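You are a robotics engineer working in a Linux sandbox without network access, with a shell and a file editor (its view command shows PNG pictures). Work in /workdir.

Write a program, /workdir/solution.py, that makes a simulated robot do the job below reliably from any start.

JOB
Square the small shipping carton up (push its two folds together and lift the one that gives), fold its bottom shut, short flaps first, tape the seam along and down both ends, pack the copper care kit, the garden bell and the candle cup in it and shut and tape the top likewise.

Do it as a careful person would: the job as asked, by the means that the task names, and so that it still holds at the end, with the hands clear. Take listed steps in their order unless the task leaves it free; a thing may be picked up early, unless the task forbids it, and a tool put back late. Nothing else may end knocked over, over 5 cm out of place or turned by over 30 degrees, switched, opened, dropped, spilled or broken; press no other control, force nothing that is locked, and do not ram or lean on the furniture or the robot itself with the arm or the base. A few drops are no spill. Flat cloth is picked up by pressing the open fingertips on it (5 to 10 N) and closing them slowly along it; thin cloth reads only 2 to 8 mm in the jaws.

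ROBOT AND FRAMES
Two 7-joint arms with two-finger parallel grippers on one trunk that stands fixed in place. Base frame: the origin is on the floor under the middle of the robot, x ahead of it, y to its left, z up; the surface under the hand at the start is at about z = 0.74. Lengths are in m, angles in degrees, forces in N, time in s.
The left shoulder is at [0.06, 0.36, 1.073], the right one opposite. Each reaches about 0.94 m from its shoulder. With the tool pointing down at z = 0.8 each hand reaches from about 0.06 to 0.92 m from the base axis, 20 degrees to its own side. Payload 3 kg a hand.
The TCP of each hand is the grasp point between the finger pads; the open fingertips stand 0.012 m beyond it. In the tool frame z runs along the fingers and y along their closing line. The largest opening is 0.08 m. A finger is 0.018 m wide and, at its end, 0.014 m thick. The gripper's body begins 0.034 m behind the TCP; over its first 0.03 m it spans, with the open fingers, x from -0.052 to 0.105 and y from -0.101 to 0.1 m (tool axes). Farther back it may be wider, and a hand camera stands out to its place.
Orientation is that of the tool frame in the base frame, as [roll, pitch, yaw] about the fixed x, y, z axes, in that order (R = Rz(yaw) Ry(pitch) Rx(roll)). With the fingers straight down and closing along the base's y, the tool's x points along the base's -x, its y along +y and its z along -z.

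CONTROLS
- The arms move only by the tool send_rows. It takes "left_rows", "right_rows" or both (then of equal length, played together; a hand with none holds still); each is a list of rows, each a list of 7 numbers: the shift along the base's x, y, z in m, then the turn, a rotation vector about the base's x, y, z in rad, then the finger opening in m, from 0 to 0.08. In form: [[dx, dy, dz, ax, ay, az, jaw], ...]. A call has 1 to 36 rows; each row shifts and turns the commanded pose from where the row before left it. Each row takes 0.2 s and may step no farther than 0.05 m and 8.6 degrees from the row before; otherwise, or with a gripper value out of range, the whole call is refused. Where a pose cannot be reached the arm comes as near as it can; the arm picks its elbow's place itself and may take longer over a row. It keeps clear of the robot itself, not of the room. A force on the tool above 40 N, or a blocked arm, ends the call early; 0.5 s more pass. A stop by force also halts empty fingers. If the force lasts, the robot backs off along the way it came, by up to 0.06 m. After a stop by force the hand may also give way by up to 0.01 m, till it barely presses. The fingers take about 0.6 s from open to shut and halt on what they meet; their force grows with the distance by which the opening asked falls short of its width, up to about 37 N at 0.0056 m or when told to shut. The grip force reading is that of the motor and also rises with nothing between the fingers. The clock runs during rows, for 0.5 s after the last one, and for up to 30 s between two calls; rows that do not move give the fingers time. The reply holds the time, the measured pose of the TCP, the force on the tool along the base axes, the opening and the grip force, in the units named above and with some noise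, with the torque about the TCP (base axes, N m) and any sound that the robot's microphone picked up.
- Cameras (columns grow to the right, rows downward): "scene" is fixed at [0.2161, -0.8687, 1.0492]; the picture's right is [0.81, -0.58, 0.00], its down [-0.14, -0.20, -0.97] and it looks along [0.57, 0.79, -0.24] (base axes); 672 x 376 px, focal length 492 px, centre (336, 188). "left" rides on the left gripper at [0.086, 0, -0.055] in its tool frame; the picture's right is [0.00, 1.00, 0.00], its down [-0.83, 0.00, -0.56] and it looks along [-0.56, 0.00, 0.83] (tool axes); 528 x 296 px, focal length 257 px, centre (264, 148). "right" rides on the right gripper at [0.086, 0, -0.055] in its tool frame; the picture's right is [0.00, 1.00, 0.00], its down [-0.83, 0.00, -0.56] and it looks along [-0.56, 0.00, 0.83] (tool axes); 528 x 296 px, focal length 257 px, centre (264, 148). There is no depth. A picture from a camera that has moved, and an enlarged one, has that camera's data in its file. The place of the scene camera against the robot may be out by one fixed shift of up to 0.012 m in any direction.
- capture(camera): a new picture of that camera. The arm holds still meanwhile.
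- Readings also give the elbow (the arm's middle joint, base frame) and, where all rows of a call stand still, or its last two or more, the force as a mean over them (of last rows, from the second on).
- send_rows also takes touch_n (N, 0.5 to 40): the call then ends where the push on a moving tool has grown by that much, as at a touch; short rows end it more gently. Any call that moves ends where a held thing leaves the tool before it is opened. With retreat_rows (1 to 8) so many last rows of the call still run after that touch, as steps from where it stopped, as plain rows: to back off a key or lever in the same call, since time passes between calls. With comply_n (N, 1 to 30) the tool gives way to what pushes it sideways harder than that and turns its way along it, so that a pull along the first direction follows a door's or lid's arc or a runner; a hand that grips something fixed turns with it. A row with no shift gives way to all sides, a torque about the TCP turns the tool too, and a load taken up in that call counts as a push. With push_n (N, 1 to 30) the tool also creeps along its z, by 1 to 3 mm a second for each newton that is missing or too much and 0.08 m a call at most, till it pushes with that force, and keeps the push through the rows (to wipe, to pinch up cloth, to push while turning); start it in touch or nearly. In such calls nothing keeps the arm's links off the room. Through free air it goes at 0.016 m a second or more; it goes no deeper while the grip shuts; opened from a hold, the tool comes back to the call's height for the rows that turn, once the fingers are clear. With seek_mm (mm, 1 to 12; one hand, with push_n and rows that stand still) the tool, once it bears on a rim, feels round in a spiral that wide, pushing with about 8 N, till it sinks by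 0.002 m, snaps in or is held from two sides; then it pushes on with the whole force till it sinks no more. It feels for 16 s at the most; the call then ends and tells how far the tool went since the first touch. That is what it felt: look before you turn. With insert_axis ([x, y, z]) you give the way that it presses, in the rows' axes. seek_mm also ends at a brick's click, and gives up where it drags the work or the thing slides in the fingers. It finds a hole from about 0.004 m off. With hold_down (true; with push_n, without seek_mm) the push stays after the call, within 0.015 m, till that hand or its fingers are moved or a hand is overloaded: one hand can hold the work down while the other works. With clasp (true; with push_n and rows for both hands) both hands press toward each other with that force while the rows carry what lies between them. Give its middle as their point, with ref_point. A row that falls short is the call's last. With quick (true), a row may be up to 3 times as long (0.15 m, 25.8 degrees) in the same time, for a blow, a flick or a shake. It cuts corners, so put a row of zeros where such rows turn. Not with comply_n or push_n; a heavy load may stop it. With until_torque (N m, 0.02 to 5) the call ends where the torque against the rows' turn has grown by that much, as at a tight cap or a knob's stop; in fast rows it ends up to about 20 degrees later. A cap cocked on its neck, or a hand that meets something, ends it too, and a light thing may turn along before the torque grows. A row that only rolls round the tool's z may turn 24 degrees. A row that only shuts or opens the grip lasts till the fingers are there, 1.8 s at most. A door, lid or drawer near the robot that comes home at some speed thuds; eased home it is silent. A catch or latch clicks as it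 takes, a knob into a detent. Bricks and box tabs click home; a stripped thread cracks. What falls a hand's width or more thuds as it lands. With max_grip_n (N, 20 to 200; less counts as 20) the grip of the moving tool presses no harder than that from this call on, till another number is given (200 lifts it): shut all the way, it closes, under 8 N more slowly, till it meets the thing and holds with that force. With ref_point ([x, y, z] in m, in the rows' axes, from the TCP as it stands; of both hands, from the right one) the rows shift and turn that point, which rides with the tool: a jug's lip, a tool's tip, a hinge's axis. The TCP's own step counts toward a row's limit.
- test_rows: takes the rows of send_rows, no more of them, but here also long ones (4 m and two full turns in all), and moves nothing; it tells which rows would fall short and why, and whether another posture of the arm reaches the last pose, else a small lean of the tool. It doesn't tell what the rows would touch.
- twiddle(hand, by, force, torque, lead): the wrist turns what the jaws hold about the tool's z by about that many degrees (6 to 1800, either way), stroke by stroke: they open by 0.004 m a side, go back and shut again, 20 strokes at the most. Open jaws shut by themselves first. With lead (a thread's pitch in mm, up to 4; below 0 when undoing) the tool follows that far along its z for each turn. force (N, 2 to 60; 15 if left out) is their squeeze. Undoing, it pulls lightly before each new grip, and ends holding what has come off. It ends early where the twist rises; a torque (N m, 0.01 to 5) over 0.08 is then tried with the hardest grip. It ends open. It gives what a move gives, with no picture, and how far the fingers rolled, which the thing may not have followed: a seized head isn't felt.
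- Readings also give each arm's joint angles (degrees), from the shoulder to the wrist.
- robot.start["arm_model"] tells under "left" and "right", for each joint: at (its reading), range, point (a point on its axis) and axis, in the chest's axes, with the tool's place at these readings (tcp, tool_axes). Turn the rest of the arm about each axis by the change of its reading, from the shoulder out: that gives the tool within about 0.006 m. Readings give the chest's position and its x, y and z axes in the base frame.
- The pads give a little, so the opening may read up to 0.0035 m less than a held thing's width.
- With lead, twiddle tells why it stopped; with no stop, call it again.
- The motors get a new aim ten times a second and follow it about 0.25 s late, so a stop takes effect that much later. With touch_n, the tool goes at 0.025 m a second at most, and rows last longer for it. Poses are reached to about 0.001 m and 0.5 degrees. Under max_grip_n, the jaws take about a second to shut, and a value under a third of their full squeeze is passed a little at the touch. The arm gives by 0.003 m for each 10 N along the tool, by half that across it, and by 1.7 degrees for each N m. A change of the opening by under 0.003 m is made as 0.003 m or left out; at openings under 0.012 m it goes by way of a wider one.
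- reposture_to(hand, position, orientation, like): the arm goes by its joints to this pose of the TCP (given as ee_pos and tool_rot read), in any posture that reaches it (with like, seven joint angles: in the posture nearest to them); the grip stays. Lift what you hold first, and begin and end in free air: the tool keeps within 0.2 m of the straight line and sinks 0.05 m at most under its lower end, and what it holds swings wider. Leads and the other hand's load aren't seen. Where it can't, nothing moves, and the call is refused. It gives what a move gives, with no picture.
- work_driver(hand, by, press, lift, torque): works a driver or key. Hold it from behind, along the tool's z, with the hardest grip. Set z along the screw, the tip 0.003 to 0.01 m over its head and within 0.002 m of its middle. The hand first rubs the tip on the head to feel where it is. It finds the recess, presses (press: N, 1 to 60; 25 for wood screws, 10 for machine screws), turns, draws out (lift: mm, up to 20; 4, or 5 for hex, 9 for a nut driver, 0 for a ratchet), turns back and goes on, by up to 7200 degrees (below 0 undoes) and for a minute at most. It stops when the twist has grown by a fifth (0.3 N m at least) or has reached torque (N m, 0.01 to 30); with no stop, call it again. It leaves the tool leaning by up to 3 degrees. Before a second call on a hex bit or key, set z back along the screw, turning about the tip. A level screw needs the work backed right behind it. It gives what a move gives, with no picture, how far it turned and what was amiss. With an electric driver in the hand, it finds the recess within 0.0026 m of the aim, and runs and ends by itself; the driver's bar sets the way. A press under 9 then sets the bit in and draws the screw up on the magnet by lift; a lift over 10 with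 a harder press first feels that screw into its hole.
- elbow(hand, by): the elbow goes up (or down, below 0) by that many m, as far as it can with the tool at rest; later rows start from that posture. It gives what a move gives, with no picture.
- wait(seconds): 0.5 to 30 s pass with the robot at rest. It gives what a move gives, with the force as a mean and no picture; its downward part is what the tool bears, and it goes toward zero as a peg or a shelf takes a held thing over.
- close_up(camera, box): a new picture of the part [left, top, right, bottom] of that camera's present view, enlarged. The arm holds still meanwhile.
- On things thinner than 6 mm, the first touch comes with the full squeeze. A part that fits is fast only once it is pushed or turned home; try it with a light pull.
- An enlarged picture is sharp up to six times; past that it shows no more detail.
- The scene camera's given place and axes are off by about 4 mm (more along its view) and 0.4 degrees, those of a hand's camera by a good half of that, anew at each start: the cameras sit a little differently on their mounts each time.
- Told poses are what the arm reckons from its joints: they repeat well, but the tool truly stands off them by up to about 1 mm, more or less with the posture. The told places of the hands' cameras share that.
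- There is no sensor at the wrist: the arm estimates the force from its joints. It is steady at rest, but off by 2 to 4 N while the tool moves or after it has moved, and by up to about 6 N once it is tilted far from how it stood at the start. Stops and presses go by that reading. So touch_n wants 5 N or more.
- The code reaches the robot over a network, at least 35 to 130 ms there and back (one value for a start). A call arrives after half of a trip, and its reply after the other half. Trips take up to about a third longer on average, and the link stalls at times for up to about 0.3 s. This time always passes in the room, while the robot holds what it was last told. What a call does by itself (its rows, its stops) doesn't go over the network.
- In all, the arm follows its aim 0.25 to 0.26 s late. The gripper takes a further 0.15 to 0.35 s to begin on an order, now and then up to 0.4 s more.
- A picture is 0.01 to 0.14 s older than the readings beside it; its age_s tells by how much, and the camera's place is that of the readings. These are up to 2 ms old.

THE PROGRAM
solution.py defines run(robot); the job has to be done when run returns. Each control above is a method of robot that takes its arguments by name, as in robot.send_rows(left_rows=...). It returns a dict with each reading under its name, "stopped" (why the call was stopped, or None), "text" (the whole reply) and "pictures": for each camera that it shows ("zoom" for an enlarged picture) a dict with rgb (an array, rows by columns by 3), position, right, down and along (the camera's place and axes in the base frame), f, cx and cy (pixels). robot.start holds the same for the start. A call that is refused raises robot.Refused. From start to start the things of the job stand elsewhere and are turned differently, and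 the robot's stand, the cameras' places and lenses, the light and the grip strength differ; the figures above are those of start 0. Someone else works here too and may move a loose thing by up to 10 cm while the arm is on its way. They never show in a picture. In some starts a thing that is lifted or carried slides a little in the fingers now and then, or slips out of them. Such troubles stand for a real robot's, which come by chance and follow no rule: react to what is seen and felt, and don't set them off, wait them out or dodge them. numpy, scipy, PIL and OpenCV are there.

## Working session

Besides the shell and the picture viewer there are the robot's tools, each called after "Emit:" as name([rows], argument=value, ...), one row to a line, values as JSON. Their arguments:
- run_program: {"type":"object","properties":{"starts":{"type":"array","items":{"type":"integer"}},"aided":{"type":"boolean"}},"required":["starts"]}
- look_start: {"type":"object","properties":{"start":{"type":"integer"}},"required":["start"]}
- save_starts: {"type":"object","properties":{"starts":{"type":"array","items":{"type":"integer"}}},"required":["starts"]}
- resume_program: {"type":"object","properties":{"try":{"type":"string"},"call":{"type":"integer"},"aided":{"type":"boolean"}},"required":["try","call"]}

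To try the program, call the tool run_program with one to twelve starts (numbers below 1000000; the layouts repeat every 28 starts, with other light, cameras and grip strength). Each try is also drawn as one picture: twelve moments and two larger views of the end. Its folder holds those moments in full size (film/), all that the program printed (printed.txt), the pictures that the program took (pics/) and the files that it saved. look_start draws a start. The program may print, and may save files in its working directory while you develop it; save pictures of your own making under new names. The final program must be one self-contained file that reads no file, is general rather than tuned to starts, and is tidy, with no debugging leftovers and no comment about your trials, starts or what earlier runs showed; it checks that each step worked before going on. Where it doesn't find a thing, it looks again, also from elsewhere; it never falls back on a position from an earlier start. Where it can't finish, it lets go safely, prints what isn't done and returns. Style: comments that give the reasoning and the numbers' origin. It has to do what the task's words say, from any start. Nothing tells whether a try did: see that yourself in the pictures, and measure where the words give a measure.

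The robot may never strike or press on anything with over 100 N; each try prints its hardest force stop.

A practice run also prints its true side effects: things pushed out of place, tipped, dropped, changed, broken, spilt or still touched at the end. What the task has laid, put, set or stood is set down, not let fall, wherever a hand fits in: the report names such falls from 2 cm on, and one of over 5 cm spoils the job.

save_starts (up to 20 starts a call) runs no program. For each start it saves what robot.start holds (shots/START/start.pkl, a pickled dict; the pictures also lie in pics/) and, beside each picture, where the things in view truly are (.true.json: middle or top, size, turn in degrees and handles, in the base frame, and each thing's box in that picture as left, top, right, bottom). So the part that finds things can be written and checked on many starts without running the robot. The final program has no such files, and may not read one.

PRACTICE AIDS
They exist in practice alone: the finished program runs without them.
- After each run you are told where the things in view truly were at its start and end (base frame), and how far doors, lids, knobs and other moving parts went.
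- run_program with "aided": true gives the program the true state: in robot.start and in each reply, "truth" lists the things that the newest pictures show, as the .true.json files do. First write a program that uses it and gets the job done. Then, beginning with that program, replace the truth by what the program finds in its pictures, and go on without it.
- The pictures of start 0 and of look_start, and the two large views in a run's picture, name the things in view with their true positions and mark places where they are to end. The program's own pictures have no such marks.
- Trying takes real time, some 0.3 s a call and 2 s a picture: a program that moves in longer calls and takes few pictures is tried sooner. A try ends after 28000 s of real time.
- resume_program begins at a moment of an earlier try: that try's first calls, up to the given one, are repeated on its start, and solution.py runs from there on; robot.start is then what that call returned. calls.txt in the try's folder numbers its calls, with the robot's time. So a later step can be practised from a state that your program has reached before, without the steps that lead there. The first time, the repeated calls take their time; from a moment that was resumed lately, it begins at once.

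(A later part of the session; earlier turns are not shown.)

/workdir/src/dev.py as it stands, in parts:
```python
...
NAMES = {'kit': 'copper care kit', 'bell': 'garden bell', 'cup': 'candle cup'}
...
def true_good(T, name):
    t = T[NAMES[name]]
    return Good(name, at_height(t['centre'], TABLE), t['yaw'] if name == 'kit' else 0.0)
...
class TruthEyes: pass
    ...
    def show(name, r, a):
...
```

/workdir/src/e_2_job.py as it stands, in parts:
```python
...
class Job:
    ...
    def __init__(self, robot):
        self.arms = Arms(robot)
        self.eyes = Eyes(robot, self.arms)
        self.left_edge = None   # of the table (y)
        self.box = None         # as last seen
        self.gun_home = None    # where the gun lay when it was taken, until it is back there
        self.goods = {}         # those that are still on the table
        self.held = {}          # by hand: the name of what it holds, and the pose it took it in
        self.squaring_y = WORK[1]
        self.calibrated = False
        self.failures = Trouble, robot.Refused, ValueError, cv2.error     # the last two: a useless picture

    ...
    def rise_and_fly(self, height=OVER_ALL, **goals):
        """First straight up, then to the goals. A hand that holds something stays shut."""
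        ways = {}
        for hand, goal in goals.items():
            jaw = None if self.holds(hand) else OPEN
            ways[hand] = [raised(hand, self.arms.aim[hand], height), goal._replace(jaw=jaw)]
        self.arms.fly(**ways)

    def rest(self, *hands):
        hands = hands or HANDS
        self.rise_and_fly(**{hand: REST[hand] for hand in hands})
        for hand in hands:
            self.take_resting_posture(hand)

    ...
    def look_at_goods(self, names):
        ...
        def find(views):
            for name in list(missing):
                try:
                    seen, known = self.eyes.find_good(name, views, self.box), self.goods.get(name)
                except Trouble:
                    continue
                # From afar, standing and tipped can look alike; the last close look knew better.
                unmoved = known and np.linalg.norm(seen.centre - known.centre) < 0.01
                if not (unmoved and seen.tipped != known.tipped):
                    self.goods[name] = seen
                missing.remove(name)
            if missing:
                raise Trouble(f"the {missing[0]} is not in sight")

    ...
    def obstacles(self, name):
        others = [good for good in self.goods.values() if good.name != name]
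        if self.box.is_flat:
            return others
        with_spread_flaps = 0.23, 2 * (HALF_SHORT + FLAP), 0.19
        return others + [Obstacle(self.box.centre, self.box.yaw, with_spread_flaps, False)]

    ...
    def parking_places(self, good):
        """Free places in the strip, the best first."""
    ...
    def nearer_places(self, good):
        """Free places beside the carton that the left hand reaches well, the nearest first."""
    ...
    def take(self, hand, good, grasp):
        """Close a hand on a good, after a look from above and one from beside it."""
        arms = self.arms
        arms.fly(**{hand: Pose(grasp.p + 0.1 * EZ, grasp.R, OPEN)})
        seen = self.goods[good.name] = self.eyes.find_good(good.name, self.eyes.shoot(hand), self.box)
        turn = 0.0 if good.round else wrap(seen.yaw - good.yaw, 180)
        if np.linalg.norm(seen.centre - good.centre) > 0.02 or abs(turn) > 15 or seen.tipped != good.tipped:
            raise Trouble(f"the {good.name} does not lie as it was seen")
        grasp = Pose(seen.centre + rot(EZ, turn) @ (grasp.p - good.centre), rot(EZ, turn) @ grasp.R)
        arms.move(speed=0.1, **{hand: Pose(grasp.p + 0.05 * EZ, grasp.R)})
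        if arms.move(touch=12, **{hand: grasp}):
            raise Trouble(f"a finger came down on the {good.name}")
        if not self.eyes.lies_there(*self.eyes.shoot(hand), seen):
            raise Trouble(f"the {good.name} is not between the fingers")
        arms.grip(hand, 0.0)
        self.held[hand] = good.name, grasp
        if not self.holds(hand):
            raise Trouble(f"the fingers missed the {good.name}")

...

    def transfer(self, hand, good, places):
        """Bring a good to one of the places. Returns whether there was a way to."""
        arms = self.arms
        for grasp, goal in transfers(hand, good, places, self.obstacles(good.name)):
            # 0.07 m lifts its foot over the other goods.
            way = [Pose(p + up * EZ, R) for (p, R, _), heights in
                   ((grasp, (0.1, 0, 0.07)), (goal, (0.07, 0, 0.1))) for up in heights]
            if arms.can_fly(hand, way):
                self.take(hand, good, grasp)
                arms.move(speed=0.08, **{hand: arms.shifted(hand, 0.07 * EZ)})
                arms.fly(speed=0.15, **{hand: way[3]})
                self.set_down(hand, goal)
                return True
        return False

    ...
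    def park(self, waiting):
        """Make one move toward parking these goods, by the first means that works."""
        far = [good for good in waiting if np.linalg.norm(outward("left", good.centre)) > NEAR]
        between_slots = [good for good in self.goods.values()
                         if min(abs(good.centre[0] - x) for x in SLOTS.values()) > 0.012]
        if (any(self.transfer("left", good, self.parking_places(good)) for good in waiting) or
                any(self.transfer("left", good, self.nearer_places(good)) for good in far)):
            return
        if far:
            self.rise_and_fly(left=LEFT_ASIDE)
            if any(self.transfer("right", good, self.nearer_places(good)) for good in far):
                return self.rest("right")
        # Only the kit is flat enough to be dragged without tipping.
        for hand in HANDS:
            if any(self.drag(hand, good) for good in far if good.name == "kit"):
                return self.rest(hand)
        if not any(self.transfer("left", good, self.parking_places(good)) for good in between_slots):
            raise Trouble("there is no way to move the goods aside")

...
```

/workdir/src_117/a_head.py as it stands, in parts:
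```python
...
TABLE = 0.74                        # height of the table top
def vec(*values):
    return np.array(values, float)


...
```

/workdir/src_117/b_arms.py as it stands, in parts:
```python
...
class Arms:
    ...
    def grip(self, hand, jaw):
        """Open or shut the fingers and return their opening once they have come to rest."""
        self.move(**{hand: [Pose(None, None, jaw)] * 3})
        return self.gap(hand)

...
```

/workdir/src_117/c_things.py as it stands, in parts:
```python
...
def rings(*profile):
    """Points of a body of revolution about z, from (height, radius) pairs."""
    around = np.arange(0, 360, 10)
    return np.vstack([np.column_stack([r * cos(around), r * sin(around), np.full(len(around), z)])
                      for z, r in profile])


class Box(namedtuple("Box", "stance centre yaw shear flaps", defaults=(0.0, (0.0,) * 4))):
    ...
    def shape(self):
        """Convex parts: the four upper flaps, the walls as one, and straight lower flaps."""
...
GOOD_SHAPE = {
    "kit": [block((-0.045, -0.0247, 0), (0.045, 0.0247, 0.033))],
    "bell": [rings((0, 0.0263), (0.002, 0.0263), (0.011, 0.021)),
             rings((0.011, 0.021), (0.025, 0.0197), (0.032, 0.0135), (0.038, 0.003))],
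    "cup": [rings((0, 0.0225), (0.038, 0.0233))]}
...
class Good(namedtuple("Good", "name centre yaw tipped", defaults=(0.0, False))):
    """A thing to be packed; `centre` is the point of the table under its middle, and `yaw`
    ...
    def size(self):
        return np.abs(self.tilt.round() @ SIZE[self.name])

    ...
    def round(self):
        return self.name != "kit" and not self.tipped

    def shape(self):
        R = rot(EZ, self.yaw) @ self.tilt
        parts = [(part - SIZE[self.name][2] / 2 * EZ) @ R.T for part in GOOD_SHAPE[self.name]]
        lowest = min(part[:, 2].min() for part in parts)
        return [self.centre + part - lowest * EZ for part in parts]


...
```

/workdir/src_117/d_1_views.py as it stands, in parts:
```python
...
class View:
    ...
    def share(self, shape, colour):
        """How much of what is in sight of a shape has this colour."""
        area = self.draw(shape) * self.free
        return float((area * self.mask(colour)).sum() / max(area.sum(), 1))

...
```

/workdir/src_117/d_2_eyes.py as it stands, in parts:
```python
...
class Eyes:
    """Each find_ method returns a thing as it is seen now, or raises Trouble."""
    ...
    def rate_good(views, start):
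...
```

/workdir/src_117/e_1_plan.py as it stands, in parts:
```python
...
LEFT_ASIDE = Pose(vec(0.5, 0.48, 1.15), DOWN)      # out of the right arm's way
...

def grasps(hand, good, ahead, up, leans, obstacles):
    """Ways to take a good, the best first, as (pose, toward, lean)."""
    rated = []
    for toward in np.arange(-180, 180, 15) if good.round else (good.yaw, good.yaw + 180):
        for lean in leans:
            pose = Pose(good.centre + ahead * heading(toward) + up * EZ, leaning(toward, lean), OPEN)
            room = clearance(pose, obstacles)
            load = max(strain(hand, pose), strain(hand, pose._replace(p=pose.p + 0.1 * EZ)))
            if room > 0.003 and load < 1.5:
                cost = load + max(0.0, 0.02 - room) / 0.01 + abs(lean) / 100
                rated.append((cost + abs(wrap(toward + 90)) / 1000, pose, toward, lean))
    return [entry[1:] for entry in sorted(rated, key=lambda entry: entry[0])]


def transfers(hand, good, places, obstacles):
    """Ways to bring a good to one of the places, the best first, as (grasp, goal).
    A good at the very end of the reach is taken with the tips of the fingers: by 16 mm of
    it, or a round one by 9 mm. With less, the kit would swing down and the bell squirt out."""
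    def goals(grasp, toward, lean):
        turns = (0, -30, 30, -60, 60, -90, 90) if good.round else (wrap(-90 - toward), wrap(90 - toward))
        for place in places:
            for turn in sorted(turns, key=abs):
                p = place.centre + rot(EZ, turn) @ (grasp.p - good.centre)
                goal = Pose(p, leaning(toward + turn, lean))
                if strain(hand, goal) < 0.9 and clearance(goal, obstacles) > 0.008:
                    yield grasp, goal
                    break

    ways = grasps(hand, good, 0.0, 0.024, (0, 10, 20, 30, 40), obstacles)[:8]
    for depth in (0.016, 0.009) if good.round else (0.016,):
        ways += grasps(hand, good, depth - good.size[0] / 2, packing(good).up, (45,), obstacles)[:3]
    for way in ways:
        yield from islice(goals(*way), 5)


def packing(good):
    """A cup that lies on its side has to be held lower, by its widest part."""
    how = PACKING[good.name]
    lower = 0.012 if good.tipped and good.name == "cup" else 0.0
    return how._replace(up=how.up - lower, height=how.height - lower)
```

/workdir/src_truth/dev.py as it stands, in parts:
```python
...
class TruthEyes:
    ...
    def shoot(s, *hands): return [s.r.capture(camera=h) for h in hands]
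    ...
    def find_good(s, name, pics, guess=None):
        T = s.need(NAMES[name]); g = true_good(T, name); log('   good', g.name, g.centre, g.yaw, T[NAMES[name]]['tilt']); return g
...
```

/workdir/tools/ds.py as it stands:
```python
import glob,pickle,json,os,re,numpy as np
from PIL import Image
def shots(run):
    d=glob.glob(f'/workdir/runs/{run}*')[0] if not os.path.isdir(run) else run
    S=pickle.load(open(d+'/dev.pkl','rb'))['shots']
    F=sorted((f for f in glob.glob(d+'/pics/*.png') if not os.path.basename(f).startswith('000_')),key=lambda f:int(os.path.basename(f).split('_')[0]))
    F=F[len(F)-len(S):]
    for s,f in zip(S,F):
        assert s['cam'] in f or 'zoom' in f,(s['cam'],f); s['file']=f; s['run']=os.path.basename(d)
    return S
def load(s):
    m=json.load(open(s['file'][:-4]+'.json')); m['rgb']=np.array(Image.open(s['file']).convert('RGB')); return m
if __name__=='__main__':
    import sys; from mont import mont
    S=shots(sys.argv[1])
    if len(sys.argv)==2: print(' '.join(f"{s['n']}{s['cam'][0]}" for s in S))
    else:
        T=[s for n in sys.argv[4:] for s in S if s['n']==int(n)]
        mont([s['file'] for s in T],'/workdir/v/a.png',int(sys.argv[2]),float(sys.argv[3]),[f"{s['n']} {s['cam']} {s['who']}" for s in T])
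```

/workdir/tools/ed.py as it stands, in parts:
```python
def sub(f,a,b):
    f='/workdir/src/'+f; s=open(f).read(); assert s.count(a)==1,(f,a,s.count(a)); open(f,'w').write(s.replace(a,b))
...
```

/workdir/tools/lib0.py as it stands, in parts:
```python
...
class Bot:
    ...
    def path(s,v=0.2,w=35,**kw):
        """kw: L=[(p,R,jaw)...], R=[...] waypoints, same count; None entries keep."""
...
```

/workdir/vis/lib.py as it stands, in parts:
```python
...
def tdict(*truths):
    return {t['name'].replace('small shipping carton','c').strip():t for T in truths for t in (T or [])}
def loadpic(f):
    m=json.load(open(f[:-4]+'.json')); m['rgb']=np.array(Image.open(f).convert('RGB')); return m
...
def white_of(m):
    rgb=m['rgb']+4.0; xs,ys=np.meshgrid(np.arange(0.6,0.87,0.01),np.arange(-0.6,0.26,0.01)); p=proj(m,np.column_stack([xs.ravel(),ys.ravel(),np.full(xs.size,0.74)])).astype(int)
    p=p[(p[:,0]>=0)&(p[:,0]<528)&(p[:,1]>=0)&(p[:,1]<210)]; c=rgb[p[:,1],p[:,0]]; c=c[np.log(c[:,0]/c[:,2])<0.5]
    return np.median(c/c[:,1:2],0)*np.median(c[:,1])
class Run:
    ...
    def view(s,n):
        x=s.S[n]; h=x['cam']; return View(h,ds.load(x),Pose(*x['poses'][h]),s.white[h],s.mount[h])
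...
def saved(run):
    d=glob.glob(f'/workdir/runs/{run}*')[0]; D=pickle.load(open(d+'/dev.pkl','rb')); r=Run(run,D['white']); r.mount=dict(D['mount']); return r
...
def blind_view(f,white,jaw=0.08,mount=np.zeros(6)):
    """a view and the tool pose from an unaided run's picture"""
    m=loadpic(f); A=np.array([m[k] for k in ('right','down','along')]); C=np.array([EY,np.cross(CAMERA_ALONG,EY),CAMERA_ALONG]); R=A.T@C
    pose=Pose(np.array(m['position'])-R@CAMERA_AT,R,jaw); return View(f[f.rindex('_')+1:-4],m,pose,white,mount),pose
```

```bash
cd /workdir && cat src/d_2_eyes.py
```

```text
# ---------------------------------------------------------------------------------------
# Finding the things
# ---------------------------------------------------------------------------------------
GOOD_COLOUR = {"kit": "blue", "bell": "brown", "cup": "green or brown"}
NEAREST = 0.0165                                # the hand cameras' least distance
CELL = 0.004                                   # of the maps of the table
MAP_X = np.arange(0.44, 0.98, CELL)            # up to the leaflet, whose drawings are brown too
MAP_Y = np.arange(-0.85, 0.52, CELL)


def disc(radius):
    """A kernel that averages a map over a disc."""
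    steps = np.arange(-int(radius / CELL), int(radius / CELL) + 1) * CELL
    inside = (np.hypot(*np.meshgrid(steps, steps)) <= radius).astype(np.float32)
    return inside / inside.sum()


def peaks(response, count):
    """The places on the table of a map's highest peaks, at least 40 mm apart."""
    response, places = response.copy(), []
    for _ in range(count):
        row, column = np.unravel_index(np.argmax(response), response.shape)
        if response[row, column] < 0.15:
            break
        places.append(vec(MAP_X[row], MAP_Y[column], TABLE))
        cv2.circle(response, (int(column), int(row)), int(0.04 / CELL), 0, -1)
    return places


def colour_map(views, colour, height):
    """Where the views show a colour at this height over the table."""
    def total(image_of):
        return sum(view.from_above(image_of(view), MAP_X, MAP_Y, TABLE + height) for view in views)
    return total(lambda view: view.free * view.mask(colour)) / np.maximum(total(lambda view: view.free), 1)


def moved(thing, x):
    return thing._replace(centre=vec(x[0], x[1], TABLE), yaw=x[2])


def scaled(thing, x):
    """The shape of a thing at (x, y, yaw, scale). A camera that sits a few millimetres
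    off along its view shows things 1 or 2 % too large or too small."""
    thing = moved(thing, x)
    return [thing.centre + x[3] * (part - thing.centre) for part in thing.shape()]


class Eyes:
    """Each find_ method returns a thing as it is seen now, or raises Trouble."""

    def __init__(self, robot, arms):
        self.robot, self.arms = robot, arms
        self.mount = {hand: np.zeros(6) for hand in HANDS}
        self.white = {}
        self.views = []         # the newest ones

    def shoot(self, *hands):
        views = self.views = []
        for hand in hands:
            picture, pose = self.robot.capture(camera=hand)["pictures"][hand], self.arms.pose(hand)
            if hand not in self.white:
                self.white[hand] = self.table_colour(View(hand, picture, pose, 1.0, self.mount[hand]))
            views.append(View(hand, picture, pose, self.white[hand], self.mount[hand]))
        return views

    @staticmethod
    def table_colour(view):
        """Each camera has its own colour cast, which its first picture of the table shows."""
        xs, ys = np.arange(0.6, 0.87, 0.01), np.arange(-0.6, 0.26, 0.01)
        free, warm, rgb = (view.from_above(image, xs, ys, TABLE)
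                           for image in (view.free, view.warm, view.rgb))
        bare = (free > 0.9) & (warm < np.percentile(warm[free > 0.9], 20) + 0.25)
        return np.median(rgb[bare] / rgb[bare][:, 1:2], axis=0) * np.median(rgb[bare][:, 1])

    @staticmethod
    def find_left_edge(view):
        """The y at which the pale table top drops into the dark."""
        ys = np.arange(0.56, 0.2, -0.002)
        brightness = view.from_above(np.exp(view.light), np.arange(0.58, 0.86, 0.005), ys, TABLE)
        return ys[3:-3][np.argmax(np.median(brightness[:, 6:] - brightness[:, :-6], axis=0))]

    # ----- carton ----------------------------------------------------------------------
    def find_flat(self, views):
        brown = colour_map(views, "brown", 0.01) - colour_map(views, "orange", 0.01)
        for place in peaks(cv2.filter2D(brown, -1, disc(0.15)), 1):
            guess = Box("lying", place, 90.0, FLAT_SHEAR)
            rough = max((climb(lambda x: overlap(views, moved(guess, x).shape(), "brown"),
                               (*place[:2], yaw), (0.03, 0.03, 16)) for yaw in (45, 90, 135)),
                        key=lambda x: overlap(views, moved(guess, x).shape(), "brown"))
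            # The dark slots between the upper layer's flaps are 35 mm off the middle,
            # away from the fold that gives.
            flat = moved(guess, rough)
            if self.slots(views, flat._replace(yaw=flat.yaw + 180)) > self.slots(views, flat):
                flat = flat._replace(yaw=wrap(flat.yaw + 180))
            x, met = fit(views, lambda x: {"brown": scaled(flat, x)},
                         (*flat.centre[:2], flat.yaw, 1), (0.02, 0.02, 5, 0.008))
            self.met = met; self.more = x[3], max(view.share(scaled(flat, x), "brown") for view in views)  # DEV
            if met > 0.4 and max(view.share(scaled(flat, x), "brown") for view in views) > 0.93:
                return moved(flat, x)
        raise Trouble("the flat carton is not in sight")

    @staticmethod
    def slots(views, flat):
        """How much darker than the board the darkest line near the slots' place is."""
        along = np.arange(0.02, 0.05, 0.001)[:, None, None]
        across = np.r_[-0.12:-0.065:0.005, 0.065:0.12:0.005][None, :, None]
        points = flat.centre + 0.009 * EZ + along * flat.along + across * flat.across
        lines = [sample(view.light, view.project(points)).mean(axis=1) for view in views]
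        return max(np.median(line) - line.min() for line in lines)

    def calibrate(self, views, flat):
        """Fit the cameras' mounts together with the flat carton, seen from several sides.
        The mounts are known to be off by about 0.25 degrees and 2 to 3 mm."""
        def mounts(x):
            return {"left": x[3:9], "right": x[9:]}

        x, met = fit(views, lambda x: {"brown": moved(flat, x).shape()},
                     np.r_[flat.centre[:2], flat.yaw, np.zeros(12)],
                     [0.02, 0.02, 5] + [0.005, 0.005, 0.005, 0.002, 0.002, 0.003] * 2, mounts)
        if met < 0.7:
            raise Trouble("the pictures of the flat carton do not agree")
        self.mount = mounts(x)
        return moved(flat, x)

    def find_box(self, views, guesses):
        """The first of the guesses that can be made to fit well, else the best one."""
        best, top = None, 0.55
        for guess in guesses:
            box, met = self.fit_box(views, guess)
            if met > top:
                best, top = box, met
            if top > 0.75:
                break
        self.met = top  # DEV
        if best is None:
            raise Trouble("the carton is not in sight")
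        return best

    @staticmethod
    def fit_box(views, guess):
        def box(x):
            return moved(guess, x)._replace(shear=x[3], flaps=tuple(x[4:]))

        def score(x):
            # A flap inside the others' outline is taken to be as expected.
            return overlap(views, box(x).shape(), "brown") - 3 * np.abs(x[4:] - guess.flaps).sum()

        standing = guess.stance != "lying"
        x = np.r_[guess.centre[:2], guess.yaw, guess.shear, guess.flaps]
        x = climb(score, x, (0.04, 0.04, 16, 4 if standing else 24, 0, 0, 0, 0))
        for index in range(4, 8) if standing else ():
            angles = x[index], *range(-90, 100, 10)
            x = max((np.where(np.arange(8) == index, angle, x) for angle in angles), key=score)
        x = climb(score, x, (0.008, 0.008, 4, 4, 0, 0, 0, 0))
        spread = [0.01, 0.01, 4, 4] + [12 if standing else 2] * 4
        x, met = fit(views, lambda x: {"brown": box(x).shape()}, x, spread)
        return box(x), met

    @staticmethod
    def has_moved(views, box):
        """Whether a place 2 cm or more away explains the pictures clearly better."""
        views = [view for view in views if view.faces(box.shape())]

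        def score(x):
            return overlap(views, moved(box, x).shape(), "brown")

        here = np.r_[box.centre[:2], box.yaw]
        best = climb(score, here, (0.04, 0.04, 0))
        return np.linalg.norm(best - here) > 0.02 and score(best) - score(here) > 0.05 * abs(score(best))

    @staticmethod
    def short_flap_angles(views, box):
        """Folded short flaps lie inside the box's outline. Their free edges are sought
        as the step from their lit top to the dark inside."""
        angles = np.arange(66.0, 125)
        found = []
        for end in (1, -1):
            slanted = box.across * cos(box.shear) + box.along * sin(box.shear)
            inward = -end * np.cross(slanted, EZ)
            hinge = box.point(end * HALF_LONG, 0, -BOARD) + np.linspace(-0.06, 0.06, 25)[:, None] * slanted
            directions = (sin(angles)[:, None] * inward + cos(angles)[:, None] * EZ)[:, None]
            steps, counts = 0, 0
            for view in views:
                # The long flap and wall on the camera's side hide a part.
                side = np.sign((view.position - box.centre) @ box.across)
                wall = block((-HALF_LONG, side * HALF_SHORT, -WALL), (HALF_LONG, side * HALF_SHORT, 0))
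                clear = view.free * (1 - view.draw([box.shape()[2 if side > 0 else 3],
                                                    np.array([box.point(*corner) for corner in wall])]))
                on, off = (view.project(hinge + (FLAP + beyond) * directions) for beyond in (-0.003, 0.003))
                seen = sample(clear, on) * sample(clear, off)
                darkening = np.clip(sample(view.light, on) - sample(view.light, off), -0.5, 1)
                steps += (seen * darkening).sum(axis=1)
                counts += seen.sum(axis=1)
            response = steps / np.maximum(counts, 8)
            strong = np.maximum(response - 0.75 * response.max(), 0)
            found.append(float(strong @ angles / strong.sum()) if response.max() > 0.15 else 0.0)
        return found

    @staticmethod
    def is_taped(view, box, end):
        """Whether there is tape on both sides of the seam for 30 mm down the far (1) or the
        near (-1) wall. From the near end the whole top is checked too."""
        def covered(line):
            def warmth(across):
                return sample(view.warm, view.project(np.array([[box.point(x, across, z) for x, z in line]])))

            # Seen at a slant the glossy tape pales, but it stays 0.28 warmer than the board.
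            board = np.median([warmth(-0.05), warmth(0.05)])
            return all(np.mean(warmth(across) > board + 0.13) > 0.8 for across in (-0.008, 0.008))

        return (covered([(end * (HALF_LONG + BOARD / 2), up) for up in np.arange(-0.03, -0.007, 0.002)]) and
                (end > 0 or covered([(along, BOARD) for along in np.arange(-0.105, 0.106, 0.005)])))

    # ----- goods -----------------------------------------------------------------------
    @staticmethod
    def is_in_box(name, view, box):
        """From above, each good shows a few hundred pixels of its colour in the opening."""
        colour = {"kit": "blue", "bell": "copper", "cup": "green"}[name]
        opening = view.draw([np.array([box.point(x, y, 0) for x in (-0.105, 0.105) for y in (-0.07, 0.07)])])
        lit = cv2.blur(view.mask(colour) * (view.light > -2.2), (3, 3)) > 0.7
        return (opening * view.free * lit).sum() > 60

    @staticmethod
    def lies_there(view, good):
        """A close look is good to 5 mm. Shifted along its length, the kit would still
        cover much of its old place, so a better place is sought as well."""
        colour, here = GOOD_COLOUR[good.name], np.r_[good.centre[:2], good.yaw]
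        best = climb(lambda x: overlap([view], moved(good, x).shape(), colour), here, (0.016, 0.016, 0))
        return view.share(good.shape(), colour) > 0.5 and np.linalg.norm(best - here) < 0.012

    def find_good(self, name, views, box):
        """On the table, beside the carton. It is only taken to lie tipped over if it does
        not fit standing."""
        for view in views:
            view.ignore(box.shape())
        chart = colour_map(views, GOOD_COLOUR[name], 0.02)
        patch, surroundings = (cv2.filter2D(chart, -1, disc(radius)) for radius in (0.024, 0.06))
        places = peaks(1.6 * patch - 2 * surroundings, 4)
        best, top = None, 0.5
        for tipped, yaws in ((False, (0, 60, 120) if name == "kit" else (0,)), (True, range(0, 360, 60))):
            needed = top + 0.2 * tipped
            for start in [Good(name, place, yaw, tipped) for place in places for yaw in yaws]:
                good, rating = self.rate_good(views, start)
                if rating > max(top, needed):
                    best, top = good, rating
            if top > 0.75:
                break
        self.met = top  # DEV
        if best is None:
            raise Trouble(f"the {name} is not in sight")
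        return best

    @staticmethod
    def rate_good(views, start):
        colour = GOOD_COLOUR[start.name]
        turn = 0 if start.round else 16
        x = climb(lambda x: overlap(views, scaled(start, x), colour),
                  (*start.centre[:2], start.yaw, 1), (0.008, 0.008, turn, 0))
        x, met = fit(views, lambda x: {colour: scaled(start, x)}, x, (0.01, 0.01, max(turn, 0.001), 0.012))
        good = moved(start, x)
        # Seen from above, bell and cup are both copper discs; the cup's wall adds green.
        areas = [view.draw(good.shape()) * view.free for view in views]
        green = sum((area * view.green).sum() for area, view in zip(areas, views)) / max(np.sum(areas), 1)
        if good.name != "kit" and (green > 0.015) != (good.name == "cup"):
            return good, 0.0
        return good, met * min(1.0, max(view.share(good.shape(), colour) for view in views) / 0.7)

    # ----- tape gun --------------------------------------------------------------------
    def find_gun(self, views):
        """The gun as it lies on the table, found by its red hub; or else standing on edge,
        found by its red handle."""
        for place in peaks(cv2.filter2D(colour_map(views, "red", 0.055), -1, disc(0.035)), 2):
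            gun, met = self.fit_gun(views, place, np.eye(3), GUN_HEIGHT)
            self.met = met  # DEV
            if met > 0.5:
                return gun
        for place in peaks(cv2.filter2D(colour_map(views, "red", ON_EDGE_HEIGHT), -1, disc(0.03)), 2):
            gun, met = self.fit_gun(views, place, ON_EDGE, ON_EDGE_HEIGHT)
            handle, roller = gun.place(HANDLE), gun.place(ROLLER)
            self.met = met; self.more = [(round(view.share([handle], "red"), 2), round(view.share([roller], "orange"), 2), round(view.share([gun.place(ROLL)], "orange"), 2)) for view in views]  # DEV
            # The side plate hides much of the roll, so both ends of the gun have to show.
            if met > 0.3 and any(view.share([handle], "red") > 0.6 and view.share([roller], "orange") > 0.3
                                 for view in views):
                return gun
        raise Trouble("the tape gun is not in sight")

    @staticmethod
    def fit_gun(views, place, tilt, height):
        flat = tilt[2, 2] > 0.9

        def gun(x):
            R = rot(EZ, x[2]) @ tilt
            return Gun(vec(x[0], x[1], TABLE + height) - R @ ROLL_AT * flat, R)

        def shapes(x):
            handle, hub, roll, roller = (gun(x).place(part) for part in (HANDLE, HUB, ROLL, ROLLER))
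            if flat:
                return {"red": [handle, hub], "red or orange": [handle, roll]}
            return {"red": [handle], "orange": [roll, roller]}

        def score(x):
            return sum(overlap(views, shape, colour) for colour, shape in shapes(x).items()
                       if colour != "red or orange")

        x = max((vec(*place[:2], yaw) for yaw in range(-180, 180, 6)), key=score)
        x, met = fit(views, shapes, climb(score, x, (0.008, 0.008, 4)), (0.01, 0.01, 5))
        return gun(x), met

    def find_slide(self):
        """How the gun sits off GUN_GRIP: (x, z, turn about y) in its own frame, the
        ways in which it can slide between the jaws. The right camera sees its handle from
        30 mm away and a bit of the roll."""
        view, = self.shoot("right")
        tool = self.arms.pose("right")

        def shapes(x):
            # From so near, the rest of the mount's error shows; x[3:] takes it up.
            R = tool.R @ GUN_GRIP.R.T
            turned = R @ rot(EZ, x[4]) @ rot(EY, x[2])
            gun = Gun(tool.p + R @ vec(x[0], x[3], x[1]) - turned @ GUN_GRIP.p, turned)
            # The camera shows nothing that is nearer than NEAREST, so the handle is cut there.
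            handle, forward = gun.place(HANDLE), turned[:, 0]
            missing = np.maximum(NEAREST - view.in_camera(handle)[:, 2], 0)
            handle += np.outer(missing / (forward @ view.axes[2]), forward)
            return {"red": [handle], "red or orange": [handle, gun.place(ROLL)]}

        def score(x):
            return overlap([view], shapes(x)["red"], "red")

        x = max((vec(0, 0, turn, 0, 0) for turn in range(-14, 12)), key=score)
        x = climb(score, x, (0, 0.002, 2, 0.002, 0))
        for _ in range(3):
            x, met = fit([view], shapes, x, (0.005, 0.003, 5, 0.002, 2))
        self.met = met  # DEV
        # Held too far back, the handle would look the same, but the roll would be missing.
        handle, roll = shapes(x)["red or orange"]
        view.ignore([handle])
        if met < 0.18 or view.share([roll], "red or orange") < 0.15:
            raise Trouble("the gun does not sit in the fingers as it should")
        return x[:3]
```

```bash
cd /workdir && ls runs/118_start183 && cat runs/118_start183/printed.txt | head -30; sed -n 1,40p runs/118_start183/calls.txt | cut -c1-220; cat vis/q181.py; cat vis/lib.py
```

```text
calls.txt
film
film.png
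pics
printed.txt
solution.py
Trying to move the goods aside: a pose was out of reach
Trying to move the goods aside: a pose was out of reach
Trying to move the goods aside: a pose was out of reach
Trying to move the goods aside: a pose was out of reach
Trying to move the goods aside: a pose was out of reach
Trying to move the goods aside: a pose was out of reach
Trying to move the goods aside: a pose was out of reach
Trying to move the goods aside: a pose was out of reach
Not done: move the goods aside, square the carton up, stand it up, fold the bottom's short flaps, fold the bottom's long flaps, tape the bottom, turn the box over, spread the top's long flaps, pack the care kit, pack the bell, pack the cup, raise the top's long flaps, fold the top's short flaps, fold the top's long flaps, tape the top, put the tape gun back.
1 2.4 s send_rows
2 2.4 s capture
3 2.5 s capture
4 4.0 s send_rows
5 4.1 s capture
6 5.5 s send_rows
7 5.6 s capture
8 7.4 s send_rows
9 7.4 s capture
10 8.0 s test_rows
11 14.6 s send_rows
12 14.6 s capture
13 15.8 s send_rows
14 18.2 s send_rows
15 19.4 s send_rows
16 23.3 s send_rows
17 28.5 s send_rows
18 29.6 s reposture_to
19 32.4 s send_rows
20 32.5 s capture
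21 32.5 s capture
22 35.4 s send_rows
23 35.5 s capture
24 36.1 s test_rows
25 42.6 s send_rows
26 42.7 s capture
27 43.9 s send_rows
28 47.0 s send_rows
29 48.0 s send_rows
30 51.9 s send_rows
31 57.8 s send_rows
32 59.4 s reposture_to
33 60.4 s reposture_to
34 61.8 s send_rows
35 61.8 s capture
36 61.9 s capture
37 64.9 s send_rows
38 64.9 s capture
39 65.5 s test_rows
40 72.1 s send_rows
exec(open('vis/lib.py').read())
fs=sorted(glob.glob('runs/118_start181/pics/*_left.png'))
first=loadpic(fs[1]); white=white_of(first)
E=Eyes(None,None); box=Box('upright',vec(0.679,-0.099,TABLE),1.0,-2.6,(0,0,-60,-60))
ims=[];lab=[]
for n in (374,376,384,386,397,407,420):
    v,p=blind_view(f'runs/118_start181/pics/{n}_left.png',white)
    place=vec(0.619,0.212,TABLE)
    R=[(E.rate_good([v],Good('cup',place,y,t))) for t,y in [(False,0)]+[(True,y) for y in range(0,360,60)]]
    print(n,[(round(g.yaw),round(r,2)) for g,r in R])
    if n in (376,386,420):
        for g,r in (R[0],max(R[1:],key=lambda e:e[1])): ims.append(overlay(v,{'green or brown':g.shape()},3,(400,400))); lab.append(f'{n} {g.tipped} {r:.2f}')
sheet(ims,cols=3,labels=lab)
import sys,glob,json,os,pickle,time
sys.path.insert(0,'/workdir/tools'); os.chdir('/workdir')
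import ds
from PIL import Image
SRC=''.join(open(f).read() for f in sorted(glob.glob('/workdir/src/[a-y]_*.py')))
exec(SRC)
np.set_printoptions(precision=4,suppress=True,linewidth=200)
_d=open('/workdir/src/dev.py').read()
exec(_d[_d.index("NAMES = "):_d.index("class TruthEyes")])
def fm(v, n=1): return '(' + ' '.join(f'{x:.{n}f}' for x in v) + ')'
def tdict(*truths):
    return {t['name'].replace('small shipping carton','c').strip():t for T in truths for t in (T or [])}
def loadpic(f):
    m=json.load(open(f[:-4]+'.json')); m['rgb']=np.array(Image.open(f).convert('RGB')); return m
def proj(m,P):
    d=np.atleast_2d(P)-np.array(m['position']); z=d@np.array(m['along'])
    return np.stack([m['cx']+m['f']*(d@np.array(m['right']))/z, m['cy']+m['f']*(d@np.array(m['down']))/z],1)
def sheet(ims,out='v/a.png',cols=3,scale=1.0,labels=None):
    ims=[cv2.resize(i,None,fx=scale,fy=scale,interpolation=cv2.INTER_AREA if scale<1 else cv2.INTER_CUBIC) if scale!=1 else i.copy() for i in ims]
    h=max(i.shape[0] for i in ims); w=max(i.shape[1] for i in ims); R=(len(ims)+cols-1)//cols
    M=np.zeros((h*R,w*cols,3),np.uint8)
    for k,i in enumerate(ims):
        if i.ndim==2: i=np.dstack([i]*3)
        i=np.ascontiguousarray(i)
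        if labels: cv2.putText(i,str(labels[k]),(3,12),0,0.4,(255,255,0),1)
        M[(k//cols)*h:(k//cols)*h+i.shape[0],(k%cols)*w:(k%cols)*w+i.shape[1]]=i
    Image.fromarray(M).save(out)
def white_of(m):
    rgb=m['rgb']+4.0; xs,ys=np.meshgrid(np.arange(0.6,0.87,0.01),np.arange(-0.6,0.26,0.01)); p=proj(m,np.column_stack([xs.ravel(),ys.ravel(),np.full(xs.size,0.74)])).astype(int)
    p=p[(p[:,0]>=0)&(p[:,0]<528)&(p[:,1]>=0)&(p[:,1]<210)]; c=rgb[p[:,1],p[:,0]]; c=c[np.log(c[:,0]/c[:,2])<0.5]
    return np.median(c/c[:,1:2],0)*np.median(c[:,1])
class Run:
    def __init__(s,run,white=None):
        s.S={x['n']:x for x in ds.shots(run)}; s.mount={h:np.zeros(6) for h in HANDS}
        s.white=white or {h:white_of(ds.load(next(x for x in s.S.values() if x['cam']==h))) for h in HANDS if any(x['cam']==h for x in s.S.values())}
    def view(s,n):
        x=s.S[n]; h=x['cam']; return View(h,ds.load(x),Pose(*x['poses'][h]),s.white[h],s.mount[h])
    def views(s,*ns): return [s.view(n) for n in ns]
    def T(s,*ns): return tdict(*[s.S[n]['truth'] for n in ns])
def overlay(v,shapes,k=2,crop=None,wire=False):
    im=cv2.resize(v.picture['rgb'],None,fx=k,fy=k,interpolation=cv2.INTER_CUBIC)
    P=lambda p:(int(round(((p[0]+0.5)*k-0.5)*16)),int(round(((p[1]+0.5)*k-0.5)*16)))
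    allp=[]
    for colour,shape in shapes.items():
        e,b,sp,n=v.outline(shape)
        if not len(sp): continue
        o=v.edges(sp,n,colour,2); allp.append(sp)
        for p,x in zip(sp,o): cv2.circle(im,P(p),12,(0,255,0) if abs(x)<1.5 else (255,0,255),-1,cv2.LINE_AA,4)
        if wire:
            for part in shape: cv2.polylines(im,[np.array([P(p) for p in cv2.convexHull(v.project(part).astype(np.float32))[:,0]])],True,(0,255,255),1,cv2.LINE_AA,4)
    if crop is None:
        for c in cv2.findContours((cv2.resize(v.free,None,fx=k,fy=k)<0.5).astype(np.uint8),cv2.RETR_LIST,cv2.CHAIN_APPROX_SIMPLE)[0]: cv2.polylines(im,[c],True,(0,0,255),1)
    else:
        allp=allp or [v.project(np.vstack(next(iter(shapes.values()))))]
        a=np.vstack(allp); c=(a.min(0)+a.max(0))/2*k; w,h=crop; x=int(np.clip(c[0]-w/2,0,im.shape[1]-w)); y=int(np.clip(c[1]-h/2,0,im.shape[0]-h)); im=im[y:y+h,x:x+w]
    return im
def calibrated(run,src=None):
    r=Run(src or run); ns=[n for n,s in r.S.items() if 'calibrate' in s['who'] and s['cam']!='scene']; t=true_flat(r.T(*ns))
    x,q=fit(r.views(*ns),lambda x:{'brown':t._replace(centre=vec(x[0],x[1],TABLE),yaw=x[2]).shape()},[*t.centre[:2],t.yaw]+[0]*12,[0.02,0.02,5]+([0.005]*3+[0.002,0.002,0.003])*2,lambda x:{'left':x[3:9],'right':x[9:15]})
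    R=Run(run,r.white); R.mount={'left':x[3:9],'right':x[9:15]}; return R
def saved(run):
    d=glob.glob(f'/workdir/runs/{run}*')[0]; D=pickle.load(open(d+'/dev.pkl','rb')); r=Run(run,D['white']); r.mount=dict(D['mount']); return r
class FakeArms:
    def __init__(s,x): s.x=x
    def pose(s,h): return Pose(*s.x['poses'][h])
def eyes_at(r,n):
    E=Eyes(None,FakeArms(r.S[n])); E.shoot=lambda *h:[r.view(n)]; E.mount=r.mount; return E
def blind_view(f,white,jaw=0.08,mount=np.zeros(6)):
    """a view and the tool pose from an unaided run's picture"""
    m=loadpic(f); A=np.array([m[k] for k in ('right','down','along')]); C=np.array([EY,np.cross(CAMERA_ALONG,EY),CAMERA_ALONG]); R=A.T@C
    pose=Pose(np.array(m['position'])-R@CAMERA_AT,R,jaw); return View(f[f.rindex('_')+1:-4],m,pose,white,mount),pose
```

```bash
cd /workdir && cat tools/ed.py && cat > /tmp/e1.py <<'EOF'
exec(open('/workdir/tools/ed.py').read())
sub(P,'''def grasps(hand, good, ahead, up, leans, obstacles):
    """Ways to take a good, the best first, as (pose, toward, lean)."""''','''def grasps(hand, good, ahead, up, leans, obstacles, most=1.4):
    """Ways to take a good, the best first, as (pose, toward, lean). A strain of 1.4 leaves
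    the arm 4 mm to spare for what a closer look may show."""''')
sub(P,'if room > 0.003 and load < 1.5:','if room > 0.003 and load < most:')
sub(P,'''def transfers(hand, good, places, obstacles):
    """Ways to bring a good to one of the places, the best first, as (grasp, goal).
    A good at the very end of the reach is taken with the tips of the fingers: by 16 mm of
    it, or a round one by 9 mm. With less, the kit would swing down and the bell squirt out."""''',
'''def transfers(hand, good, places, obstacles, utmost=False):
    """Ways to bring a good to one of the places, the best first, as (grasp, goal).
    A good at the end of the reach is taken with the tips of the fingers, by 16 mm of it; with
    less, the kit would swing down. At the `utmost`, 9 mm keep a round one from squirting out."""''')
sub(P,'''    ways = grasps(hand, good, 0.0, 0.024, (0, 10, 20, 30, 40), obstacles)[:8]
    for depth in (0.016, 0.009) if good.round else (0.016,):
        ways += grasps(hand, good, depth - good.size[0] / 2, packing(good).up, (45,), obstacles)[:3]
''','''    depth, most = (0.009 if good.round else 0.016, 1.5) if utmost else (0.016, 1.4)
    ways = grasps(hand, good, 0.0, 0.024, (0, 10, 20, 30, 40), obstacles)[:8]
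    ways += grasps(hand, good, depth - good.size[0] / 2, packing(good).up, (45,), obstacles, most)[:3]
''')
sub(J,'''    def transfer(self, hand, good, places):''','''    def transfer(self, hand, good, places, utmost=False):''')
sub(J,'''transfers(hand, good, places, self.obstacles(good.name)):
            # 0.07''','''transfers(hand, good, places, self.obstacles(good.name), utmost):
            # 0.07''')
sub(J,'''        if (any(self.transfer("left", good, self.parking_places(good)) for good in waiting) or
                any(self.transfer("left", good, self.nearer_places(good)) for good in far)):
            return
        if far:
            self.rise_and_fly(left=LEFT_ASIDE)
            if any(self.transfer("right", good, self.nearer_places(good)) for good in far):
                return self.rest("right")
''','''        if any(self.transfer("left", good, self.parking_places(good)) for good in waiting):
            return
        for utmost in (False, True) if far else ():
            if any(self.transfer("left", good, self.nearer_places(good), utmost) for good in far):
                return
            self.rise_and_fly(left=LEFT_ASIDE)
            if any(self.transfer("right", good, self.nearer_places(good), utmost) for good in far):
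                return self.rest("right")
''')
sub(J,'''        self.held = {}          # by hand''','''        self.close_looks = {}   # goods as they were seen from close by, until they are moved
        self.held = {}          # by hand''')
sub(J,'''                    seen, known = self.eyes.find_good(name, views, self.box), self.goods.get(name)
                except Trouble:
                    continue
                # From afar, standing and tipped can look alike; the last close look knew better.
                unmoved = known and np.linalg.norm(seen.centre - known.centre) < 0.01
                if not (unmoved and seen.tipped != known.tipped):
                    self.goods[name] = seen
''','''                    seen, close = self.eyes.find_good(name, views, self.box), self.close_looks.get(name)
                except Trouble:
                    continue
                # A close look tells better just where a good is and whether it has tipped over.
                unmoved = close and np.linalg.norm(seen.centre - close.centre) < 0.01
                self.goods[name] = close if unmoved else seen
''')
sub(J,'''        seen = self.goods[good.name] = self.eyes.find_good(good.name, self.eyes.shoot(hand), self.box)
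''','''        seen = self.eyes.find_good(good.name, self.eyes.shoot(hand), self.box, good.tipped)
        self.goods[good.name] = self.close_looks[good.name] = seen
''')
sub(J,'''        arms.grip(hand, 0.0)
        self.held[hand] = good.name, grasp
''','''        del self.close_looks[good.name]
        arms.grip(hand, 0.0)
        self.held[hand] = good.name, grasp
''')
sub(E,'''    def find_good(self, name, views, box):
        """On the table, beside the carton. It is only taken to lie tipped over if it does
        not fit standing."""''','''    def find_good(self, name, views, box, was_tipped=False):
        """On the table, beside the carton. It is taken to stand or lie as it did, unless
        the other way fits clearly better."""''')
sub(E,'''        for tipped, yaws in ((False, (0, 60, 120) if name == "kit" else (0,)), (True, range(0, 360, 60))):
            needed = top + 0.2 * tipped
''','''        for tipped in (was_tipped, not was_tipped):
            yaws = range(0, 360, 60) if tipped else (0, 60, 120) if name == "kit" else (0,)
            needed = top + 0.2 * (tipped != was_tipped)
''')
EOF
python3 /tmp/e1.py; grep -n "find_good" src/dev.py; cat vis/pregrip.py
```

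```text
def sub(f,a,b):
    f='/workdir/src/'+f; s=open(f).read(); assert s.count(a)==1,(f,a,s.count(a)); open(f,'w').write(s.replace(a,b))
A,B,C,V,E,P,R,J='a_head.py b_arms.py c_things.py d_1_views.py d_2_eyes.py e_1_plan.py e_1b_roller.py e_2_job.py'.split()
88:        if name == 'find_good': return f'{r.name} {fm(r.centre[:2], 4)} {r.yaw:.0f} {"TIPPED" * r.tipped}' + met + (f' {diff(r, true_good(T, r.name))} tilt {T[NAMES[r.name]]["tilt"]}' if NAMES[r.name] in T else '')
103:    for name in ('find_left_edge', 'find_flat', 'calibrate', 'find_box', 'has_moved', 'short_flap_angles', 'is_taped', 'is_in_box', 'lies_there', 'find_good', 'find_gun', 'find_slide'): setattr(E, name, wrapped(name))
exec(open('/workdir/vis/lib.py').read())
import re
from multiprocessing import Pool
def work(d):
    out=[]
    run=os.path.basename(d)
    try:
        D=pickle.load(open(d+'/dev.pkl','rb')); r=saved(run+'*' if 0 else run)
    except Exception as e: return []
    S=list(r.S.values())
    for a,b in zip(S,S[1:]):
        if a['who'].startswith('take:') and b['who'].startswith('take:') and b['n']-a['n']==3 and a['truth'] and b['truth']:
            h=b['cam']; p=b['poses'][h][0]
            Ta,Tb=tdict(a['truth']),tdict(b['truth'])
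            c=[(np.linalg.norm(vec(*Ta[v]['centre'])[:2]-p[:2]),k) for k,v in NAMES.items() if v in Ta]
            if not c: continue
            name=min(c)[1]; g=true_good(Ta,name)
            if Ta[NAMES[name]]['tilt']>20: continue
            v=r.view(b['n']); t=true_good(Tb,name) if NAMES[name] in Tb else None
            col=GOOD_COLOUR[name]
            sc=lambda x: overlap([v],moved(g,x).shape(),col)
            here=np.r_[g.centre[:2],g.yaw]; best=climb(sc,here,(0.016,0.016,0))
            out.append((run,b['n'],name,None if t is None else np.linalg.norm(t.centre-g.centre)*1000,v.share(g.shape(),col),np.linalg.norm(best-here)*1000,(sc(best)-sc(here))/max(abs(sc(best)),1)))
    return out
if __name__=='__main__':
    ds_=[d for p in ('071','082','085','086','111') for d in sorted(glob.glob(f'runs/{p}_*'))]
    with Pool(8) as P: R=[x for o in P.map(work,ds_) for x in o]
    pickle.dump(R,open('v/pregrip.pkl','wb'))
    for name in NAMES:
        A=[x for x in R if x[2]==name]; ok=[x for x in A if x[3] is not None and x[3]<3]
        print(name,len(A),len(ok),'share min',min(x[4] for x in ok),'shift',np.percentile([x[5] for x in ok],[50,90,99,100]),'gain',np.percentile([x[6] for x in ok],[50,90,99,100]))
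        for x in A:
            if x not in ok or x[5]>8: print('   ',x[:3],x[3] and round(x[3]),fm(x[4:],2))
```

```bash
cd /workdir && cat > vis/q_prior.py <<'EOF'
exec(open('/workdir/vis/lib.py').read())
from multiprocessing import Pool
def work(d):
    out=[]
    run=os.path.basename(d)
    try:
        r=saved(run)
    except Exception as e: return []
    S=list(r.S.values()); E=Eyes(None,None)
    for a,b in zip(S,S[1:]):
        if a['who'].startswith('take:') and b['who'].startswith('take:') and b['n']-a['n']==3 and a['truth'] and b['truth']:
            h=b['cam']; p=b['poses'][h][0]
            Ta=tdict(a['truth'])
            c=[(np.linalg.norm(vec(*Ta[v]['centre'])[:2]-p[:2]),k) for k,v in NAMES.items() if v in Ta]
            if not c: continue
            name=min(c)[1]; g=true_good(Ta,name); tilt=Ta[NAMES[name]]['tilt']
            v=r.view(a['n'])
            st=max(E.rate_good([v],Good(name,g.centre,y,False))[1] for y in ((0,60,120) if name=='kit' else (0,)))
            tp=max(E.rate_good([v],Good(name,g.centre,y,True))[1] for y in range(0,360,60))
            out.append((run,a['n'],name,tilt,st,tp))
    return out
if __name__=='__main__':
    ds_=[d for p in ('111','114') for d in sorted(glob.glob(f'runs/{p}_*'))]
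    with Pool(2) as P: R=[x for o in P.map(work,ds_) for x in o]
    for name in NAMES:
        A=[x for x in R if x[2]==name and x[3]<20]
        print(name,len(A),'standing',np.percentile([x[4] for x in A],[0,10,50,100]),'tipped',np.percentile([x[5] for x in A],[0,50,90,100]),'diff',np.percentile([x[4]-x[5] for x in A],[0,10,50]))
    for x in R:
        if x[3]>=20: print(x)
EOF
time python3 vis/q_prior.py
```

```text
kit 48 standing [0.9832 0.9921 1.     1.    ] tipped [0.1356 0.4133 0.4418 0.5505] diff [0.4421 0.5575 0.5849]
bell 54 standing [0.9634 0.987  1.     1.    ] tipped [0.3836 0.4306 0.5357 0.5904] diff [0.4096 0.4643 0.5575]
cup 43 standing [0.7733 0.8422 0.9211 0.9861] tipped [0.3291 0.5063 0.5674 0.5934] diff [0.295  0.3165 0.4024]
real	0m12.612s
user	0m22.312s
sys	0m0.398s
```

```bash
cd /workdir && cat > vis/q_cup.py <<'EOF'
exec(open('/workdir/vis/lib.py').read())
cases=[]
for d in sorted(glob.glob('runs/114_*')):
    run=os.path.basename(d)
    try: r=saved(run)
    except Exception: continue
    for a in r.S.values():
        if a['cam']=='left' and a['truth'] and (a['who'].startswith('take:') or 'look_at_goods' in a['who']):
            T=tdict(a['truth'])
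            if NAMES['cup'] in T and T[NAMES['cup']]['tilt']<5:
                g=true_good(T,'cup'); v=r.view(a['n']); dist=np.linalg.norm(v.position-g.centre)
                if v.share(g.shape(),'green or brown')>0.7 and dist>0.15: cases.append((v,g,dist))
print(len(cases))
near=[c for c in cases if c[2]<0.25][:25]; far=[c for c in cases if c[2]>0.4][::4][:30]
fs=sorted(glob.glob('runs/118_start181/pics/*_left.png')); white=white_of(loadpic(fs[1]))
tv=[blind_view(f'runs/118_start181/pics/{n}_left.png',white)[0] for n in (374,376,384,386,397,407,420)]
E=Eyes(None,None)
for prof in (((0,0.0225),(0.038,0.0233)),((0,0.0235),(0.038,0.0235)),((0,0.0235),(0.038,0.0243)),((0,0.0243),(0.038,0.0243)),((0,0.0225),(0.038,0.0245)),((0,0.0215),(0.003,0.0235),(0.038,0.0243))):
    GOOD_SHAPE['cup']=[rings(*prof)]
    o=[]
    for S in (near,far):
        R=[E.rate_good([v],g) for v,g,_ in S]
        o.append((np.percentile([x[1] for x in R],[0,50]),np.median([np.linalg.norm(x[0].centre-c[1].centre) for x,c in zip(R,S)])*1000))
    place=vec(0.619,0.212,TABLE)
    print(prof,o,[(round(E.rate_good([v],Good('cup',place,0,False))[1],2),round(max(E.rate_good([v],Good('cup',place,y,True))[1] for y in range(0,360,60)),2)) for v in tv])
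EOF
time python3 vis/q_cup.py
```

```text
153
((0, 0.0225), (0.038, 0.0233)) [(array([0.    , 0.9178]), np.float64(1.1567245766135834)), (array([0.75  , 0.9643]), np.float64(1.0175402112173508))] [(0.71, 1.0), (0.62, 0.72), (0.68, 0.97), (0.34, 0.79), (0.58, 0.76), (0.34, 0.82), (0.62, 0.73)]
((0, 0.0235), (0.038, 0.0235)) [(array([0.    , 0.9333]), np.float64(0.925966381264633)), (array([0.7143, 0.9463]), np.float64(1.1491519342012309))] [(0.59, 0.97), (0.58, 0.82), (0.62, 1.0), (0.3, 0.92), (0.56, 0.85), (0.29, 0.94), (0.55, 0.81)]
((0, 0.0235), (0.038, 0.0243)) [(array([0.    , 0.8784]), np.float64(1.0747993814883505)), (array([0.6552, 0.8838]), np.float64(1.0338789751313084))] [(0.57, 1.0), (0.45, 0.95), (0.53, 1.0), (0.33, 0.95), (0.44, 0.94), (0.33, 0.96), (0.46, 0.87)]
((0, 0.0243), (0.038, 0.0243)) [(array([0.    , 0.8889]), np.float64(0.9810305606285684)), (array([0.5517, 0.7966]), np.float64(1.1887926805482325))] [(0.47, 0.97), (0.48, 0.87), (0.47, 0.93), (0.32, 0.95), (0.46, 0.92), (0.31, 0.95), (0.48, 0.88)]
((0, 0.0225), (0.038, 0.0245)) [(array([0.    , 0.8434]), np.float64(1.4801509103964878)), (array([0.5862, 0.9286]), np.float64(1.4793578109876118))] [(0.62, 1.0), (0.49, 0.88), (0.55, 1.0), (0.29, 0.92), (0.47, 0.9), (0.29, 0.95), (0.49, 0.89)]
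((0, 0.0215), (0.003, 0.0235), (0.038, 0.0243)) [(array([0.    , 0.9157]), np.float64(1.1395688402971955)), (array([0.5862, 0.9272]), np.float64(1.2332079011319381))] [(0.62, 1.0), (0.54, 0.99), (0.62, 1.0), (0.31, 0.99), (0.49, 1.0), (0.32, 1.0), (0.51, 1.0)]
real	0m11.041s
user	0m10.379s
sys	0m0.591s
```

```bash
cd /workdir && sed -i 's/^for prof in .*/for prof in (((0,0.0215),(0.003,0.0233),(0.038,0.0235)),((0,0.0215),(0.003,0.0235),(0.038,0.0238)),((0,0.021),(0.004,0.0235),(0.038,0.0235)),((0,0.022),(0.003,0.0238),(0.038,0.0235))):/; s/R\],\[0,50\]/R],[0,10,50]/' vis/q_cup.py && python3 vis/q_cup.py
```

```text
153
((0, 0.0215), (0.003, 0.0233), (0.038, 0.0235)) [(array([0.    , 0.887 , 0.9608]), np.float64(0.9833561405976324)), (array([0.6786, 0.896 , 0.9615]), np.float64(1.1047022189256017))] [(0.66, 1.0), (0.59, 0.94), (0.66, 0.97), (0.29, 0.97), (0.62, 0.95), (0.32, 0.97), (0.63, 0.95)]
((0, 0.0215), (0.003, 0.0235), (0.038, 0.0238)) [(array([0.    , 0.886 , 0.9595]), np.float64(1.0362140362110972)), (array([0.7241, 0.8309, 0.9285]), np.float64(1.1215946621136674))] [(0.62, 1.0), (0.59, 0.99), (0.66, 0.97), (0.3, 0.99), (0.58, 0.99), (0.32, 1.0), (0.57, 0.96)]
((0, 0.021), (0.004, 0.0235), (0.038, 0.0235)) [(array([0.    , 0.8863, 0.9733]), np.float64(1.0148543122852332)), (array([0.7143, 0.8266, 0.9615]), np.float64(1.1031663217709526))] [(0.66, 1.0), (0.61, 0.98), (0.66, 1.0), (0.28, 0.99), (0.62, 0.96), (0.32, 0.97), (0.65, 0.93)]
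((0, 0.022), (0.003, 0.0238), (0.038, 0.0235)) [(array([0.    , 0.8843, 0.96  ]), np.float64(0.8535978817850386)), (array([0.7143, 0.8647, 0.931 ]), np.float64(1.0731096828170985))] [(0.59, 1.0), (0.59, 0.94), (0.62, 0.97), (0.27, 1.0), (0.61, 0.98), (0.28, 1.0), (0.58, 0.94)]
```

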